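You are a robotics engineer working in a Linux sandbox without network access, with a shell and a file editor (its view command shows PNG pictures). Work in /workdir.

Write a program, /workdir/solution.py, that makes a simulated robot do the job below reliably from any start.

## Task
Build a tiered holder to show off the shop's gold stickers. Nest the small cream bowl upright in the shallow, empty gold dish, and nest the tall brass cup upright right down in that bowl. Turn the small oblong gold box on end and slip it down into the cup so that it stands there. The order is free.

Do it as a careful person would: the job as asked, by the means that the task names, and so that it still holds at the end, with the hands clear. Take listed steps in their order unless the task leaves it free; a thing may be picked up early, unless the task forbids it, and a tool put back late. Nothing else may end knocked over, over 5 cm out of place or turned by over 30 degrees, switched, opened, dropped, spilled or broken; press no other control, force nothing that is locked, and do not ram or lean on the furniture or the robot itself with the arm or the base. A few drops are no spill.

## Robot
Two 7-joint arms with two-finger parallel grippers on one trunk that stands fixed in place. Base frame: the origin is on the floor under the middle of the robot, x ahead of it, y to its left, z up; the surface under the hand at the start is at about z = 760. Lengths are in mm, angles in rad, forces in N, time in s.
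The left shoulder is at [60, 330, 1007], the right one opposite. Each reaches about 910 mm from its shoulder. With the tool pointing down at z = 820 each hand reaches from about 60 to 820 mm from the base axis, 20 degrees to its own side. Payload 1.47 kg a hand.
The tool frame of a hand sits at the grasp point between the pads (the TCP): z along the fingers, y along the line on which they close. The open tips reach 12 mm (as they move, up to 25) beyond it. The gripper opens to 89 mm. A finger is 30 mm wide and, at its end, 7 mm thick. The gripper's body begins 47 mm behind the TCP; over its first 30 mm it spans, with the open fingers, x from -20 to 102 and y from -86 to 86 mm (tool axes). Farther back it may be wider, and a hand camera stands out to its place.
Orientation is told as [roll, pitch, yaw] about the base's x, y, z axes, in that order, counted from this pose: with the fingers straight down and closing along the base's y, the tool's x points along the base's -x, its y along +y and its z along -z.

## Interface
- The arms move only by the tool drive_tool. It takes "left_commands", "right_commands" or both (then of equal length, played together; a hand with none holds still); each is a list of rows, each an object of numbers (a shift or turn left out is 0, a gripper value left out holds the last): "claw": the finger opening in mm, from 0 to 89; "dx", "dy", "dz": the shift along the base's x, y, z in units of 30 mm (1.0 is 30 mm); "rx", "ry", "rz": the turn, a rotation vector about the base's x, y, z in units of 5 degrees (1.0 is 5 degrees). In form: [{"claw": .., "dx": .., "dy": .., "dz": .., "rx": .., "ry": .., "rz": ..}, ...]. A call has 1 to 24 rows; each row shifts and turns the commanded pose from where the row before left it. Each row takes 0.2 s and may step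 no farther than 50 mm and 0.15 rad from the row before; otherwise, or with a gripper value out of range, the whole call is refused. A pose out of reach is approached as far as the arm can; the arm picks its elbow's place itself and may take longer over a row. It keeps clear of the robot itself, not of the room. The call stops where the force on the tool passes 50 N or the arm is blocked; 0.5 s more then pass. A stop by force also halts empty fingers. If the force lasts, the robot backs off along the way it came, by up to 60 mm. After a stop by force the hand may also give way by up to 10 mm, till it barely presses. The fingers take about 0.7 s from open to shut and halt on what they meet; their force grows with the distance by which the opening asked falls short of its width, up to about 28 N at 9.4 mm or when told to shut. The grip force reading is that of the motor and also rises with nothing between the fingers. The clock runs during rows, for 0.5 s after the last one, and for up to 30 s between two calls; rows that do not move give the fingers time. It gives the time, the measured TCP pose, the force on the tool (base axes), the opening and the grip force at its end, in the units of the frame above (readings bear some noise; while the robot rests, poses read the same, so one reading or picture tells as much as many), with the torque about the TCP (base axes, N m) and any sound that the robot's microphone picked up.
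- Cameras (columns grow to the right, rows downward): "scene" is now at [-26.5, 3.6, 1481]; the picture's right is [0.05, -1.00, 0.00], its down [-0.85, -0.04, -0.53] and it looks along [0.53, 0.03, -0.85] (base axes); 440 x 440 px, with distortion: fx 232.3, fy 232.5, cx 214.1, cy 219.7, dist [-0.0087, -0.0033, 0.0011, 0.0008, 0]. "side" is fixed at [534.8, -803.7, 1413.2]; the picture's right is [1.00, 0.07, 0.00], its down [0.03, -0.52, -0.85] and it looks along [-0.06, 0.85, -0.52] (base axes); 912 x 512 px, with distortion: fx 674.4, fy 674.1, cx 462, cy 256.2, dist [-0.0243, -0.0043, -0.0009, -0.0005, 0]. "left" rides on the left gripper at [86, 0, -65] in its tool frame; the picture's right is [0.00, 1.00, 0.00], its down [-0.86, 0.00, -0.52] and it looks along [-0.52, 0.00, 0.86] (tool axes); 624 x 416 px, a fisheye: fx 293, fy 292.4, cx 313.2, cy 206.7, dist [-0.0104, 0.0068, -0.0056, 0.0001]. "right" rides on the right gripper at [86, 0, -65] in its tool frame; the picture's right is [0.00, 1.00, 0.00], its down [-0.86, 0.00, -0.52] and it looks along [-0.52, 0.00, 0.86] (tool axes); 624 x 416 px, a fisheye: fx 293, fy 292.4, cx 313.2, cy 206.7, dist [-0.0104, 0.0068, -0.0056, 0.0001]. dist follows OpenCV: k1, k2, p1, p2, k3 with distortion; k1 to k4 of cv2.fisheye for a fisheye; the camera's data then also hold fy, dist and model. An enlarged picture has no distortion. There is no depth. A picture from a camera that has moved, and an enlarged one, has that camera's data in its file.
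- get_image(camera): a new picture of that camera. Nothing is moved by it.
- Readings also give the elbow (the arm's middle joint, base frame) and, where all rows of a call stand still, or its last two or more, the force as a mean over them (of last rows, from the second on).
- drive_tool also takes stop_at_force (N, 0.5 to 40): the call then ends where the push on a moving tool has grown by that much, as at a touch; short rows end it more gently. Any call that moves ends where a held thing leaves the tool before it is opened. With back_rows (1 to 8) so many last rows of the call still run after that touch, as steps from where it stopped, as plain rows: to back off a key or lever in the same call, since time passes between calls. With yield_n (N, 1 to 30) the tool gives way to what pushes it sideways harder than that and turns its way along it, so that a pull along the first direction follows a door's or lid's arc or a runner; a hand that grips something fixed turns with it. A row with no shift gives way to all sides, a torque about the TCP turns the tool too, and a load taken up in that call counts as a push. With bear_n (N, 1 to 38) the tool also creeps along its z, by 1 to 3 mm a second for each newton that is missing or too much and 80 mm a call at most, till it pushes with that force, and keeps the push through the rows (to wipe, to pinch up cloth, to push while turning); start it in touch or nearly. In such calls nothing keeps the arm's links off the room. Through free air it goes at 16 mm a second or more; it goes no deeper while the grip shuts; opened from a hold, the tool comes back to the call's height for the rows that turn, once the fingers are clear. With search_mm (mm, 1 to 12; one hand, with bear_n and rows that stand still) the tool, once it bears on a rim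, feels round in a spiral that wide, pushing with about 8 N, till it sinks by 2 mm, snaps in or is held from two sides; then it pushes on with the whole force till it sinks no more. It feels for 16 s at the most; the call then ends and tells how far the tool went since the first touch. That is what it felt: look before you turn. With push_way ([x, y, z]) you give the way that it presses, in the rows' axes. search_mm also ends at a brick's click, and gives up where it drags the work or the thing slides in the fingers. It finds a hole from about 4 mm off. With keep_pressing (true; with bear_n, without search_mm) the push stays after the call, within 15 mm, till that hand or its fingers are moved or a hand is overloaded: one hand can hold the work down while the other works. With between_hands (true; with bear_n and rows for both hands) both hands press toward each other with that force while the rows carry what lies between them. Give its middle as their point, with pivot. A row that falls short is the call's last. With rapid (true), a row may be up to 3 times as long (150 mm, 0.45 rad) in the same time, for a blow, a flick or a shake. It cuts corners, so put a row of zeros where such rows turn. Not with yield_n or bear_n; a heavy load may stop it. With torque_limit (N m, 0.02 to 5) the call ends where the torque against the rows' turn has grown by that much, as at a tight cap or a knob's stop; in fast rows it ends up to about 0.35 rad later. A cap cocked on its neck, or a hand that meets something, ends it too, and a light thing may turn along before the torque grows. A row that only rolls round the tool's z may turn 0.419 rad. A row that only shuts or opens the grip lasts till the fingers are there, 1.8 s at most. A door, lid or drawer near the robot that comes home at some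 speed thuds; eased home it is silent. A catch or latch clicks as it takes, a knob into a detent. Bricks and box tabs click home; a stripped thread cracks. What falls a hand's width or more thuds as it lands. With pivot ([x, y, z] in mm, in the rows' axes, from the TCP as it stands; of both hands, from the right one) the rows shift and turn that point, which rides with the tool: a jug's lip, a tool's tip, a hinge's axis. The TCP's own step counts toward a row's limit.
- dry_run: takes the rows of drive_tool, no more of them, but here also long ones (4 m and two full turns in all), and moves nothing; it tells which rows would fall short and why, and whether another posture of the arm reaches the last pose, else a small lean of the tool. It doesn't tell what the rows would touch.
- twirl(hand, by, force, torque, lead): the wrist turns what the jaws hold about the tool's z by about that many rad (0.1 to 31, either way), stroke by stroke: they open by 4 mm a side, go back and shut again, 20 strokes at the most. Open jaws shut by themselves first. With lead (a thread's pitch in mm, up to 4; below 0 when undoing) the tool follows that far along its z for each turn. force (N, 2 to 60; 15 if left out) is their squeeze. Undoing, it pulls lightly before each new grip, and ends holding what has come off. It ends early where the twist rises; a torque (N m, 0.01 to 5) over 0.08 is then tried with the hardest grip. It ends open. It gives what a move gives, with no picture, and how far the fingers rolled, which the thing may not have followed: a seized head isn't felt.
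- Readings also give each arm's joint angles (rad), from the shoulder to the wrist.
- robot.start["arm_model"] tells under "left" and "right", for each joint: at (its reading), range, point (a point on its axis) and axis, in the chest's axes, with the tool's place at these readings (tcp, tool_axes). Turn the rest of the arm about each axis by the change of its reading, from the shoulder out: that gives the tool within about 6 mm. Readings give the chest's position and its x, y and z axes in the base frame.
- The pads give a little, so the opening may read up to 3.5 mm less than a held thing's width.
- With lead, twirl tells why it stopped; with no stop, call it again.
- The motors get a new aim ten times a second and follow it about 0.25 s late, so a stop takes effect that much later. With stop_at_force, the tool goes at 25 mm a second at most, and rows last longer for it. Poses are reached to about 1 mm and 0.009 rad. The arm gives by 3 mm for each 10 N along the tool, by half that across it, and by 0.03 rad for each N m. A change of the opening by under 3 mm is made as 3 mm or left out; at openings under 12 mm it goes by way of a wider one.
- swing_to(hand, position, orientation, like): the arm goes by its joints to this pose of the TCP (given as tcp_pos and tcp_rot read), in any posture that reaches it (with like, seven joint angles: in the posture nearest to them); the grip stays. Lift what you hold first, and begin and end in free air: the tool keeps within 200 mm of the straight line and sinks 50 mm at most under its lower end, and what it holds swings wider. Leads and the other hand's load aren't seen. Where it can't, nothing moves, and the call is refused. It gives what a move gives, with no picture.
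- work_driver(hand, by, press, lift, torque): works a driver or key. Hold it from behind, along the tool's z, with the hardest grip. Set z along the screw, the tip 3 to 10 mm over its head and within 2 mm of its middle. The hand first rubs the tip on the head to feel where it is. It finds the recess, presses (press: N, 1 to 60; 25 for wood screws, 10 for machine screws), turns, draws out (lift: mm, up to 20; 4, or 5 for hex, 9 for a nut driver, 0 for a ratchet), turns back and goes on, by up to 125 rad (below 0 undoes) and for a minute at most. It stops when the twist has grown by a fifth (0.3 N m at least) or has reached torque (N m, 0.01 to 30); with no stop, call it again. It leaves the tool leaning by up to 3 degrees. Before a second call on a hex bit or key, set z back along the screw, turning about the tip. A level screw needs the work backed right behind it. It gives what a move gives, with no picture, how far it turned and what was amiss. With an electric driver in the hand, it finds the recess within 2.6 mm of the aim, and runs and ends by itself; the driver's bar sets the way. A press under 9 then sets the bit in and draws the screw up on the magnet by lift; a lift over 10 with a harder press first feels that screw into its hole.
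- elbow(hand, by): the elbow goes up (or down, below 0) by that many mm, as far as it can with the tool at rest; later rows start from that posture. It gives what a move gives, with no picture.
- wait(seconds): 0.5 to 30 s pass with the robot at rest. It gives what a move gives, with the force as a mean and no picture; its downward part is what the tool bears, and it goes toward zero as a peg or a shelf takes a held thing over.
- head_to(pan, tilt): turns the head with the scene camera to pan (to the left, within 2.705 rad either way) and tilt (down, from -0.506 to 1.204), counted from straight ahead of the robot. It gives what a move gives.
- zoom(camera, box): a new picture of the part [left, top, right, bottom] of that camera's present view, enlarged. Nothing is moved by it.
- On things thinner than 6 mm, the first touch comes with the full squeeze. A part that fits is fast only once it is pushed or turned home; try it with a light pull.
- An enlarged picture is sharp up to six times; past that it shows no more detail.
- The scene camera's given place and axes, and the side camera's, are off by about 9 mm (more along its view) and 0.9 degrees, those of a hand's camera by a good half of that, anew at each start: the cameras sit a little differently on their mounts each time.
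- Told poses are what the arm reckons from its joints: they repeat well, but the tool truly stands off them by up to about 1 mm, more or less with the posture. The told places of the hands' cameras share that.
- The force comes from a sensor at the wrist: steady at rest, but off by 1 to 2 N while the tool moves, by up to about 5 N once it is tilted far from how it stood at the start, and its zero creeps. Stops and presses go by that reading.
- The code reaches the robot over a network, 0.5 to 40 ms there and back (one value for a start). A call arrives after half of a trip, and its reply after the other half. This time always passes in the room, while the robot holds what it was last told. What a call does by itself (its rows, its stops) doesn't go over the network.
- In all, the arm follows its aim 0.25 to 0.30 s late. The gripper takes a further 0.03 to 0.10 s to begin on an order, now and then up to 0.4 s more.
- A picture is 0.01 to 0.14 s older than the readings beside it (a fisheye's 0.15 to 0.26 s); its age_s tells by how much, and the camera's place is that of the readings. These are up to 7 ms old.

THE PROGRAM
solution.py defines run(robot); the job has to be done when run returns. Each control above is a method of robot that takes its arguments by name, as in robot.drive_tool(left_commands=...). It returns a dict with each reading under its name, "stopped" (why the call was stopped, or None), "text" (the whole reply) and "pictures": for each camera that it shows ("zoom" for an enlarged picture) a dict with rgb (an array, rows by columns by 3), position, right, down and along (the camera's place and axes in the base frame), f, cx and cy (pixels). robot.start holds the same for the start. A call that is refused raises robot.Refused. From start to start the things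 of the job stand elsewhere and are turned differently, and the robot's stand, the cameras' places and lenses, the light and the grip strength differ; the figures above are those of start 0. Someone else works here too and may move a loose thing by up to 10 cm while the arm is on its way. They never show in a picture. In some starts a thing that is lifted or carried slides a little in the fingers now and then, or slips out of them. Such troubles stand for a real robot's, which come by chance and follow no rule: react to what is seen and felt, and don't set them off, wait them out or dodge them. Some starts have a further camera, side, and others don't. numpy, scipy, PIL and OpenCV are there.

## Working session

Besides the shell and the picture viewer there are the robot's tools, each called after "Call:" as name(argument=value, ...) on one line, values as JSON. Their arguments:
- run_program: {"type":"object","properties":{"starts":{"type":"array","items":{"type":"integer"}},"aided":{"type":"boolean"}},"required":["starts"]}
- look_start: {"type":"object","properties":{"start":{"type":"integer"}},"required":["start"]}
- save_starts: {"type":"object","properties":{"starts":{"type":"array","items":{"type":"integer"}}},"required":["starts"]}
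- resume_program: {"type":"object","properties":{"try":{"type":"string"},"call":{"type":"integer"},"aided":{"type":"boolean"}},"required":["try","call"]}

Start 0 reads:
t: 0.0
left_tcp_pos: [400.1, 233.4, 1073.9]
left_tcp_rot: [0.002, -0.002, 0.003]
left_wrist_force: [0.0, 0.0, 0.0]
left_moment: [0.0, 0.0, 0.0]
left_grip_width: 88.7
left_grasp_force: 0.0
left_joint angles: [1.449, -0.73, -0.806, 2.115, -0.504, 1.58, -2.354]
left_elbow: [76.9, 501.0, 1249.9]
right_tcp_pos: [444.9, -127.3, 1037.5]
right_tcp_rot: [0.0, 0.0, 0.0]
right_wrist_force: [0.0, 0.0, 0.0]
right_moment: [0.0, 0.0, 0.0]
right_grip_width: 88.7
right_grasp_force: 0.1
right_joint angles: [0.922, -0.162, -0.405, 2.0, -0.066, 1.293, -2.601]
right_elbow: [77.0, -341.9, 1304.0]
chest position: [0.1, 0.0, 1006.9]
chest axes: [[1.0, 0.0, 0.0], [0.0, 1.0, 0.0], [0.0, 0.0, 1.0]]
head pan, tilt: [0.049, 1.014]
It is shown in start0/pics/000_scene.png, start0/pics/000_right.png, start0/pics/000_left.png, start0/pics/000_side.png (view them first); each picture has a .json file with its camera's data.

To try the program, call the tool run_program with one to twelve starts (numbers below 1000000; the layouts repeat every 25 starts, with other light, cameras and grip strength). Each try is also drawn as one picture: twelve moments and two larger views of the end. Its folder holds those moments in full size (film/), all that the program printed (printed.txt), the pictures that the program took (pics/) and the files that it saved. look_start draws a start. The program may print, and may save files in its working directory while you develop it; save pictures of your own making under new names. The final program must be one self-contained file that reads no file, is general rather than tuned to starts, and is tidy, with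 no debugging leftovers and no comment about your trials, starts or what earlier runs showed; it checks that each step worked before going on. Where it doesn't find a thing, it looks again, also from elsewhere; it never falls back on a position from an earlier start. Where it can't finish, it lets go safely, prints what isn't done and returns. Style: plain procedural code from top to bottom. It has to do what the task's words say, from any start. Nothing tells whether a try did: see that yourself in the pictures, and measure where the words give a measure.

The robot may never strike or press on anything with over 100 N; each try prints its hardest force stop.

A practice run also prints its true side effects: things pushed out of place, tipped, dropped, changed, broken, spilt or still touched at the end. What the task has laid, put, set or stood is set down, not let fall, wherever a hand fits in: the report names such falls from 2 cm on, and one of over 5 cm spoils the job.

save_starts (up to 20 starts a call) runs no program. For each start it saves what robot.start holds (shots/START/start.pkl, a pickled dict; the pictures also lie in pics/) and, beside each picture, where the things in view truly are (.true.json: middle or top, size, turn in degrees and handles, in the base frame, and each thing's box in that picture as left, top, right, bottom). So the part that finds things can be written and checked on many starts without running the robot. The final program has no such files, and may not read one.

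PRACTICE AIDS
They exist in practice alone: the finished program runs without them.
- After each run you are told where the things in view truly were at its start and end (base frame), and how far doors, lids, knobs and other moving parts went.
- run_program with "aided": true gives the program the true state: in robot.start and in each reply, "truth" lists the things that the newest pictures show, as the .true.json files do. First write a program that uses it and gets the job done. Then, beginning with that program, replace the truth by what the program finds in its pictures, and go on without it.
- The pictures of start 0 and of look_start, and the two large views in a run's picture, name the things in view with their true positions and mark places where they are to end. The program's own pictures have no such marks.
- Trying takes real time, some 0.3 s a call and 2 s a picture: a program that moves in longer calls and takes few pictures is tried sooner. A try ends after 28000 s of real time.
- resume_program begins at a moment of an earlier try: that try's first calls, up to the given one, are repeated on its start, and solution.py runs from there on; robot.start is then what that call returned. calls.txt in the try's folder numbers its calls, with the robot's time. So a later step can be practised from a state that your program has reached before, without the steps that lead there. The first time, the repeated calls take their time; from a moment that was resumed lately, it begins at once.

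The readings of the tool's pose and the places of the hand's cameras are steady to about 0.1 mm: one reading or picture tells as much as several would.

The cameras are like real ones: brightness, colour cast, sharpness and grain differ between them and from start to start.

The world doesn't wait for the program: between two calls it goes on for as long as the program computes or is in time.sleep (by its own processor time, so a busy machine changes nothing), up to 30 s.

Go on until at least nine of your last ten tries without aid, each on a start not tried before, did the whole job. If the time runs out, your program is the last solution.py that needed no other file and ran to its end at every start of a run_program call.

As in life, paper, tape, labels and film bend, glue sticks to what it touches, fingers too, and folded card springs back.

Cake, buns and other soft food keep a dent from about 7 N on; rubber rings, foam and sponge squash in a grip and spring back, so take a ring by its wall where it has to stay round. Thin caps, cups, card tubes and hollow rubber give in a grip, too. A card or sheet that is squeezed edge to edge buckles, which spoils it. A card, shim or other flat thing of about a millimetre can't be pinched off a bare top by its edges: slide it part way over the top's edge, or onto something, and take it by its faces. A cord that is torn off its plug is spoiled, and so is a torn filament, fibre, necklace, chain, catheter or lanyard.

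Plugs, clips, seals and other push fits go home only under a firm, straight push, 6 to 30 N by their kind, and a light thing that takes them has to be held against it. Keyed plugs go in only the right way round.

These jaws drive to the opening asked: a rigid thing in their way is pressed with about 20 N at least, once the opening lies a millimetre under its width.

```bash
cd /workdir; ls -laR . | head -50; cat start0/pics/*.json; nproc; free -g; python3 -c "import cv2, numpy, scipy; print(cv2.__version__, numpy.__version__, scipy.__version__)"
```

```text
.:
total 16
drwxr-xr-x  4 agent agent 4096 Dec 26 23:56 .
drwxr-xr-x 22 root  root  4096 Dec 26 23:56 ..
drwxr-xr-x  2 agent agent 4096 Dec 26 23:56 pics
drwxr-xr-x  3 agent agent 4096 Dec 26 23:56 start0

./pics:
total 8
drwxr-xr-x 2 agent agent 4096 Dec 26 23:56 .
drwxr-xr-x 4 agent agent 4096 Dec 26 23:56 ..

./start0:
total 12
drwxr-xr-x 3 agent agent 4096 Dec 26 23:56 .
drwxr-xr-x 4 agent agent 4096 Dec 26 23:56 ..
drwxr-xr-x 2 agent agent 4096 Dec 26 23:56 pics

./start0/pics:
total 1792
drwxr-xr-x 2 agent agent   4096 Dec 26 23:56 .
drwxr-xr-x 3 agent agent   4096 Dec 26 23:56 ..
-rw-r--r-- 1 agent agent    270 Jan  1  1970 000_left.json
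-rw-r--r-- 1 agent agent 378343 Jan  1  1970 000_left.png
-rw-r--r-- 1 agent agent    272 Jan  1  1970 000_right.json
-rw-r--r-- 1 agent agent 356374 Jan  1  1970 000_right.png
-rw-r--r-- 1 agent agent    271 Jan  1  1970 000_scene.json
-rw-r--r-- 1 agent agent 311967 Jan  1  1970 000_scene.png
-rw-r--r-- 1 agent agent    277 Jan  1  1970 000_side.json
-rw-r--r-- 1 agent agent 753567 Jan  1  1970 000_side.png
{"position": [313.9, 233.7, 1138.5], "right": [-0.0016, 1.0, 0.0021], "down": [0.8532, 0.0002, 0.5215], "along": [0.5215, 0.0026, -0.8532], "f": 293.0, "cx": 313.2, "cy": 206.7, "fy": 292.4, "dist": [-0.0104, 0.0068, -0.0056, 0.0001], "model": "fisheye", "age_s": 0.222}{"position": [358.8, -127.9, 1102.6], "right": [0.0009, 1.0, 0.0001], "down": [0.8545, -0.0009, 0.5194], "along": [0.5194, -0.0004, -0.8545], "f": 293.0, "cx": 313.2, "cy": 206.7, "fy": 292.4, "dist": [-0.0104, 0.0068, -0.0056, 0.0001], "model": "fisheye", "age_s": 0.208}{"position": [-26.5, 3.6, 1481.0], "right": [0.048, -0.9988, 0.0], "down": [-0.8477, -0.0407, -0.529], "along": [0.5284, 0.0254, -0.8486], "f": 232.3, "cx": 214.1, "cy": 219.7, "fy": 232.5, "dist": [-0.0087, -0.0033, 0.0011, 0.0008, 0], "model": "radial", "age_s": 0.031}{"position": [534.8, -803.7, 1413.2], "right": [0.9978, 0.0665, 0.0], "down": [0.0346, -0.5197, -0.8536], "along": [-0.0568, 0.8517, -0.5209], "f": 674.4, "cx": 462.0, "cy": 256.2, "fy": 674.1, "dist": [-0.0243, -0.0043, -0.0009, -0.0005, 0], "model": "radial", "age_s": 0.054}2
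               total        used        free      shared  buff/cache   available
Mem:               3           0           3           0           0           3
Swap:              0           0           0
4.12.0 2.3.5 1.16.1
```

View /workdir/start0/pics/000_scene.png

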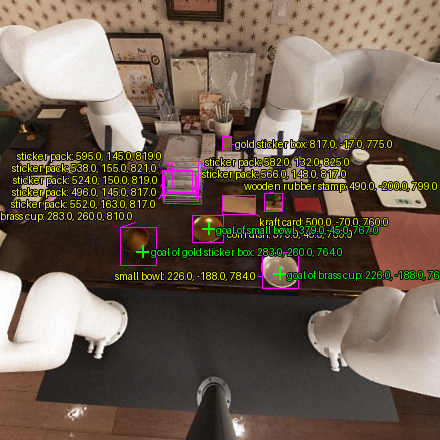

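View /workdir/start0/pics/000_right.png

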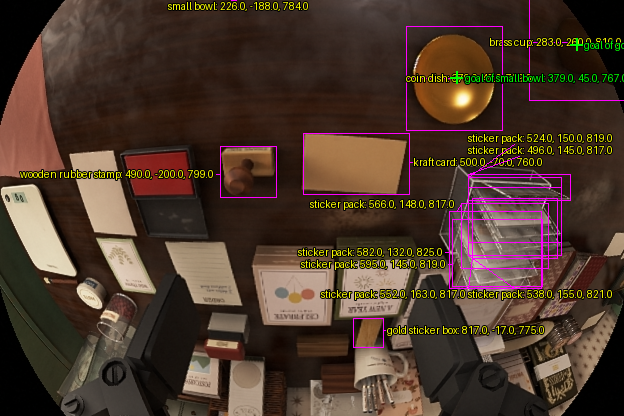

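View /workdir/start0/pics/000_left.png

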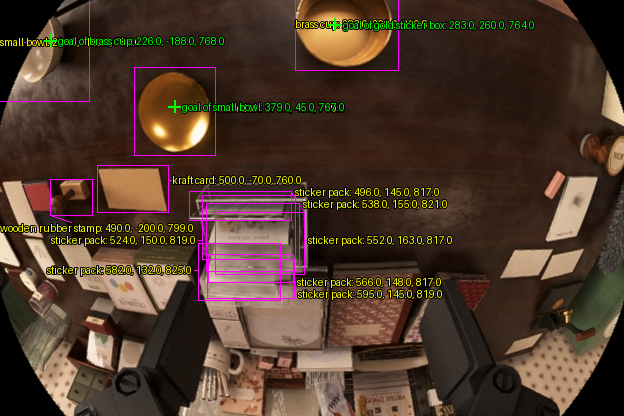

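View /workdir/start0/pics/000_side.png

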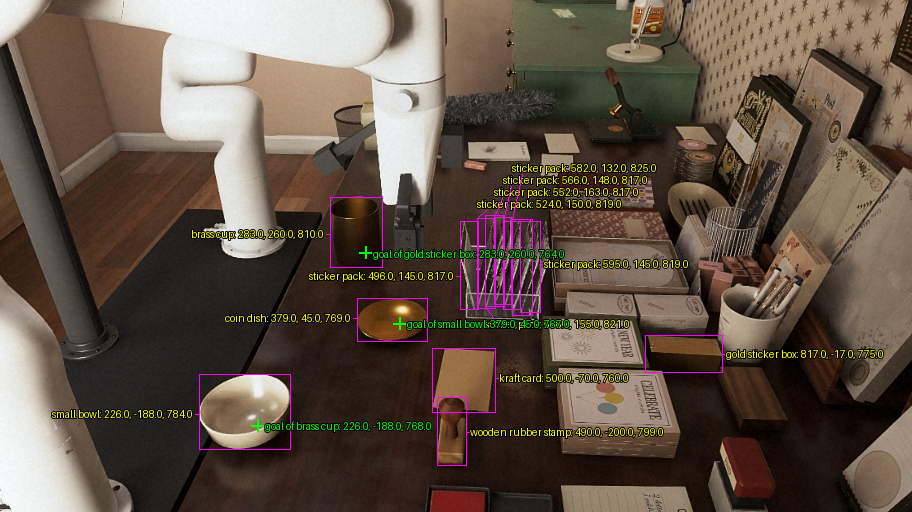

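Call:
save_starts(starts=[0,1,2,3,4,5,6,7,8,9,10,11,12,13,14,15,16,17,18,19])

```text
shots/0: start.pkl, pics/000_scene.true.json, pics/000_right.true.json, pics/000_left.true.json, pics/000_side.true.json
shots/1: start.pkl, pics/000_scene.true.json, pics/000_right.true.json, pics/000_left.true.json, pics/000_side.true.json
shots/2: start.pkl, pics/000_scene.true.json, pics/000_right.true.json, pics/000_left.true.json, pics/000_side.true.json
shots/3: start.pkl, pics/000_scene.true.json, pics/000_right.true.json, pics/000_left.true.json, pics/000_side.true.json
shots/4: start.pkl, pics/000_scene.true.json, pics/000_right.true.json, pics/000_left.true.json, pics/000_side.true.json
shots/5: start.pkl, pics/000_scene.true.json, pics/000_right.true.json, pics/000_left.true.json, pics/000_side.true.json
shots/6: start.pkl, pics/000_scene.true.json, pics/000_right.true.json, pics/000_left.true.json, pics/000_side.true.json
shots/7: start.pkl, pics/000_scene.true.json, pics/000_right.true.json, pics/000_left.true.json, pics/000_side.true.json
shots/8: start.pkl, pics/000_scene.true.json, pics/000_right.true.json, pics/000_left.true.json, pics/000_side.true.json
shots/9: start.pkl, pics/000_scene.true.json, pics/000_right.true.json, pics/000_left.true.json, pics/000_side.true.json
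shots/10: start.pkl, pics/000_scene.true.json, pics/000_right.true.json, pics/000_left.true.json, pics/000_side.true.json
shots/11: start.pkl, pics/000_scene.true.json, pics/000_right.true.json, pics/000_left.true.json, pics/000_side.true.json
shots/12: start.pkl, pics/000_scene.true.json, pics/000_right.true.json, pics/000_left.true.json, pics/000_side.true.json
shots/13: start.pkl, pics/000_scene.true.json, pics/000_right.true.json, pics/000_left.true.json, pics/000_side.true.json
shots/14: start.pkl, pics/000_scene.true.json, pics/000_right.true.json, pics/000_left.true.json, pics/000_side.true.json
shots/15: start.pkl, pics/000_scene.true.json, pics/000_right.true.json, pics/000_left.true.json, pics/000_side.true.json
shots/16: start.pkl, pics/000_scene.true.json, pics/000_right.true.json, pics/000_left.true.json, pics/000_side.true.json
shots/17: start.pkl, pics/000_scene.true.json, pics/000_right.true.json, pics/000_left.true.json, pics/000_side.true.json
shots/18: start.pkl, pics/000_scene.true.json, pics/000_right.true.json, pics/000_left.true.json, pics/000_side.true.json
shots/19: start.pkl, pics/000_scene.true.json, pics/000_right.true.json, pics/000_left.true.json, pics/000_side.true.json
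```

Call:
save_starts(starts=[20,21,22,23,24,25,26,27,28,29,30,31,32,33,34,35,36,37,38,39])

```text
shots/20: start.pkl, pics/000_scene.true.json, pics/000_right.true.json, pics/000_left.true.json, pics/000_side.true.json
shots/21: start.pkl, pics/000_scene.true.json, pics/000_right.true.json, pics/000_left.true.json, pics/000_side.true.json
shots/22: start.pkl, pics/000_scene.true.json, pics/000_right.true.json, pics/000_left.true.json, pics/000_side.true.json
shots/23: start.pkl, pics/000_scene.true.json, pics/000_right.true.json, pics/000_left.true.json, pics/000_side.true.json
shots/24: start.pkl, pics/000_scene.true.json, pics/000_right.true.json, pics/000_left.true.json, pics/000_side.true.json
shots/25: start.pkl, pics/000_scene.true.json, pics/000_right.true.json, pics/000_left.true.json, pics/000_side.true.json
shots/26: start.pkl, pics/000_scene.true.json, pics/000_right.true.json, pics/000_left.true.json, pics/000_side.true.json
shots/27: start.pkl, pics/000_scene.true.json, pics/000_right.true.json, pics/000_left.true.json, pics/000_side.true.json
shots/28: start.pkl, pics/000_scene.true.json, pics/000_right.true.json, pics/000_left.true.json, pics/000_side.true.json
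shots/29: start.pkl, pics/000_scene.true.json, pics/000_right.true.json, pics/000_left.true.json, pics/000_side.true.json
shots/30: start.pkl, pics/000_scene.true.json, pics/000_right.true.json, pics/000_left.true.json, pics/000_side.true.json
shots/31: start.pkl, pics/000_scene.true.json, pics/000_right.true.json, pics/000_left.true.json, pics/000_side.true.json
shots/32: start.pkl, pics/000_scene.true.json, pics/000_right.true.json, pics/000_left.true.json, pics/000_side.true.json
shots/33: start.pkl, pics/000_scene.true.json, pics/000_right.true.json, pics/000_left.true.json, pics/000_side.true.json
shots/34: start.pkl, pics/000_scene.true.json, pics/000_right.true.json, pics/000_left.true.json, pics/000_side.true.json
shots/35: start.pkl, pics/000_scene.true.json, pics/000_right.true.json, pics/000_left.true.json, pics/000_side.true.json
shots/36: start.pkl, pics/000_scene.true.json, pics/000_right.true.json, pics/000_left.true.json, pics/000_side.true.json
shots/37: start.pkl, pics/000_scene.true.json, pics/000_right.true.json, pics/000_left.true.json, pics/000_side.true.json
shots/38: start.pkl, pics/000_scene.true.json, pics/000_right.true.json, pics/000_left.true.json, pics/000_side.true.json
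shots/39: start.pkl, pics/000_scene.true.json, pics/000_right.true.json, pics/000_left.true.json, pics/000_side.true.json
```

```bash
cd /workdir; ls shots/0 shots/0/pics; cat shots/0/pics/000_scene.true.json; echo; python3 -c "
import pickle
d=pickle.load(open('shots/0/start.pkl','rb'))
for k,v in d.items():
    if k=='pictures':
        for c,p in v.items(): print(c,{a:(b if a!='rgb' else b.shape) for a,b in p.items()})
    else: print(k,':',v)
"
```

```text
shots/0:
pics
start.pkl

shots/0/pics:
000_left.json
000_left.png
000_left.true.json
000_right.json
000_right.png
000_right.true.json
000_scene.json
000_scene.png
000_scene.true.json
000_side.json
000_side.png
000_side.true.json
{"time_s": 0.0, "things": [{"name": "small bowl", "centre": [226.0, -188.0, 784.0], "size": [112.0, 109.0, 49.0], "yaw": -86.0, "tilt": 0, "foot_top_z": [760.0, 809.0], "box": [262, 252, 298, 288]}, {"name": "coin dish", "top": [379.0, 45.0, 762.0], "size": [56.0, 56.0], "yaw": 32.0}, {"name": "brass cup", "centre": [283.0, 260.0, 810.0], "size": [86.0, 86.0, 100.0], "yaw": -125.0, "tilt": 0, "foot_top_z": [760.0, 860.0], "box": [120, 227, 156, 265]}, {"name": "bead bowl", "top": [226.0, -188.0, 765.0], "size": [51.0, 51.0], "yaw": -86.0}, {"name": "gold sticker box", "centre": [817.0, -17.0, 775.0], "size": [38.0, 100.0, 31.0], "yaw": -92.0, "tilt": 0, "foot_top_z": [760.0, 791.0], "box": [222, 136, 231, 151]}, {"name": "brass cup", "top": [283.0, 260.0, 764.0], "size": [60.0, 60.0], "yaw": -125.0}, {"name": "wooden rubber stamp", "centre": [490.0, -200.0, 799.0], "size": [62.0, 32.0, 78.0], "yaw": -90.0, "tilt": 0, "foot_top_z": [760.0, 838.0], "box": [264, 193, 282, 211]}, {"name": "kraft card", "centre": [500.0, -70.0, 760.0], "size": [127.0, 76.0, 1.0], "yaw": -93.0, "tilt": 0, "foot_top_z":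 [760.0, 761.0], "box": [222, 195, 255, 214]}, {"name": "sticker pack", "centre": [496.0, 145.0, 817.0], "size": [110.0, 2.0, 108.0], "yaw": -90.0, "tilt": 12, "foot_top_z": [764.0, 870.0], "box": [163, 187, 198, 201]}, {"name": "sticker pack", "centre": [524.0, 150.0, 819.0], "size": [110.0, 2.0, 112.0], "yaw": -90.0, "tilt": 12, "foot_top_z": [764.0, 874.0], "box": [164, 175, 196, 199]}, {"name": "sticker pack", "centre": [538.0, 155.0, 821.0], "size": [110.0, 2.0, 116.0], "yaw": -90.0, "tilt": 13, "foot_top_z": [764.0, 878.0], "box": [163, 171, 195, 193]}, {"name": "sticker pack", "centre": [552.0, 163.0, 817.0], "size": [110.0, 2.0, 108.0], "yaw": -90.0, "tilt": 12, "foot_top_z": [764.0, 870.0], "box": [162, 170, 192, 193]}, {"name": "sticker pack", "centre": [566.0, 148.0, 817.0], "size": [110.0, 2.0, 108.0], "yaw": -90.0, "tilt": 12, "foot_top_z": [764.0, 870.0], "box": [167, 167, 198, 192]}, {"name": "sticker pack", "centre": [582.0, 132.0, 825.0], "size": [105.0, 2.0, 124.0], "yaw": -90.0, "tilt": 13, "foot_top_z": [764.0, 886.0], "box": [172, 161, 201, 189]}, {"name": "coin dish", "centre": [379.0, 45.0, 769.0], "size": [110.0, 107.0, 18.0], "yaw": 32.0, "tilt": 0, "foot_top_z": [760.0, 778.0], "box": [192, 215, 223, 242]}, {"name": "sticker pack", "centre": [595.0, 145.0, 819.0], "size": [115.0, 2.0, 112.0], "yaw": -90.0, "tilt": 12, "foot_top_z": [764.0, 874.0], "box": [168, 161, 198, 171]}]}
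stopped : None
text : t: 0.0
left_tcp_pos: [400.1, 233.4, 1073.9]
left_tcp_rot: [0.002, -0.002, 0.003]
left_wrist_force: [0.0, 0.0, 0.0]
left_moment: [0.0, 0.0, 0.0]
left_grip_width: 88.7
left_grasp_force: 0.0
left_joint angles: [1.449, -0.73, -0.806, 2.115, -0.504, 1.58, -2.354]
left_elbow: [76.9, 501.0, 1249.9]
right_tcp_pos: [444.9, -127.3, 1037.5]
right_tcp_rot: [0.0, 0.0, 0.0]
right_wrist_force: [0.0, 0.0, 0.0]
right_moment: [0.0, 0.0, 0.0]
right_grip_width: 88.7
right_grasp_force: 0.1
right_joint angles: [0.922, -0.162, -0.405, 2.0, -0.066, 1.293, -2.601]
right_elbow: [77.0, -341.9, 1304.0]
chest position: [0.1, 0.0, 1006.9]
chest axes: [[1.0, 0.0, 0.0], [0.0, 1.0, 0.0], [0.0, 0.0, 1.0]]
head pan, tilt: [0.049, 1.014]
t : 0.0
left_tcp_pos : [400.1, 233.4, 1073.9]
left_tcp_rot : [0.002, -0.002, 0.003]
left_wrist_force : [0.0, 0.0, 0.0]
left_moment : [0.0, 0.0, 0.0]
left_grip_width : 88.7
left_grasp_force : 0.0
left_joint angles : [1.449, -0.73, -0.806, 2.115, -0.504, 1.58, -2.354]
left_elbow : [76.9, 501.0, 1249.9]
right_tcp_pos : [444.9, -127.3, 1037.5]
right_tcp_rot : [0.0, 0.0, 0.0]
right_wrist_force : [0.0, 0.0, 0.0]
right_moment : [0.0, 0.0, 0.0]
right_grip_width : 88.7
right_grasp_force : 0.1
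right_joint angles : [0.922, -0.162, -0.405, 2.0, -0.066, 1.293, -2.601]
right_elbow : [77.0, -341.9, 1304.0]
chest position : [0.1, 0.0, 1006.9]
chest axes : [[1.0, 0.0, 0.0], [0.0, 1.0, 0.0], [0.0, 0.0, 1.0]]
head pan, tilt : [0.049, 1.014]
scene {'position': array([ -26.5,    3.6, 1481. ]), 'right': array([ 0.048 , -0.9988,  0.    ]), 'down': array([-0.8477, -0.0407, -0.529 ]), 'along': array([ 0.5284,  0.0254, -0.8486]), 'f': 232.3, 'cx': 214.1, 'cy': 219.7, 'fy': 232.5, 'dist': array([-0.0087, -0.0033,  0.0011,  0.0008,  0.    ]), 'model': 'radial', 'age_s': 0.031, 'rgb': (440, 440, 3)}
right {'position': array([ 358.8, -127.9, 1102.6]), 'right': array([9.e-04, 1.e+00, 1.e-04]), 'down': array([ 0.8545, -0.0009,  0.5194]), 'along': array([ 5.194e-01, -4.000e-04, -8.545e-01]), 'f': 293.0, 'cx': 313.2, 'cy': 206.7, 'fy': 292.4, 'dist': array([-0.0104,  0.0068, -0.0056,  0.0001]), 'model': 'fisheye', 'age_s': 0.208, 'rgb': (416, 624, 3)}
left {'position': array([ 313.9,  233.7, 1138.5]), 'right': array([-0.0016,  1.    ,  0.0021]), 'down': array([8.532e-01, 2.000e-04, 5.215e-01]), 'along': array([ 0.5215,  0.0026, -0.8532]), 'f': 293.0, 'cx': 313.2, 'cy': 206.7, 'fy': 292.4, 'dist': array([-0.0104,  0.0068, -0.0056,  0.0001]), 'model': 'fisheye', 'age_s': 0.222, 'rgb': (416, 624, 3)}
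side {'position': array([ 534.8, -803.7, 1413.2]), 'right': array([0.9978, 0.0665, 0.    ]), 'down': array([ 0.0346, -0.5197, -0.8536]), 'along': array([-0.0568,  0.8517, -0.5209]), 'f': 674.4, 'cx': 462.0, 'cy': 256.2, 'fy': 674.1, 'dist': array([-0.0243, -0.0043, -0.0009, -0.0005,  0.    ]), 'model': 'radial', 'age_s': 0.054, 'rgb': (512, 912, 3)}
arm_model : {'left': {'at': [1.4488, -0.72902, -0.80582, 2.11534, -0.50475, 1.57917, -2.35515], 'range': [[-3.05433, 3.05433], [-2.02458, 2.05949], [-3.05433, 3.05433], [-0.05236, 3.15905], [-3.05433, 3.05433], [-1.65806, 3.10669], [-3.05433, 3.05433]], 'point': [[60.0, 330.0, 0.0], [60.0, 330.0, 0.0], [36.2, 523.7, 218.5], [77.1, 501.4, 242.7], [345.6, 286.5, 313.5], [345.6, 286.5, 313.5], [399.7, 233.0, 216.5]], 'axis': [[0.0, 0.0, -1.0], [0.9926, 0.1218, 0.0], [0.0811, -0.6613, -0.7458], [0.6219, 0.6183, -0.4806], [-0.7083, 0.7059, -0.0083], [0.7059, 0.7083, 0.0033], [-0.0023, -0.0024, 1.0]], 'slides': [False, False, False, False, False, False, False], 'tcp': [400.0, 233.4, 66.7], 'tool_axes': [[-1.0, -0.0027, -0.0023], [-0.0027, 1.0, 0.0024], [0.0023, 0.0024, -1.0]]}, 'right': {'at': [0.92153, -0.16284, -0.40404, 1.9998, -0.06615, 1.29242, -2.60124], 'range': [[-3.05433, 3.05433], [-2.02458, 2.05949], [-3.05433, 3.05433], [-0.05236, 3.15905], [-3.05433, 3.05433], [-1.65806, 3.10669], [-3.05433, 3.05433]], 'point': [[60.0, -330.0, 0.0], [60.0, -330.0, 0.0], [31.3, -367.9, 289.1], [76.5, -342.4, 296.9], [379.7, -166.4, 277.2], [379.7, -166.4, 277.2], [444.9, -127.3, 180.2]], 'axis': [[0.0, 0.0, 1.0], [-0.7965, 0.6046, 0.0], [-0.0981, -0.1292, 0.9868], [-0.4978, 0.8649, 0.0638], [0.8244, 0.4948, -0.2748], [-0.5145, 0.8575, 0.0003], [-0.0002, 0.0002, -1.0]], 'slides': [False, False, False, False, False, False, False], 'tcp':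 [444.9, -127.2, 30.4], 'tool_axes': [[-1.0, -0.0001, 0.0002], [-0.0001, 1.0, 0.0002], [-0.0002, 0.0002, -1.0]]}}
```

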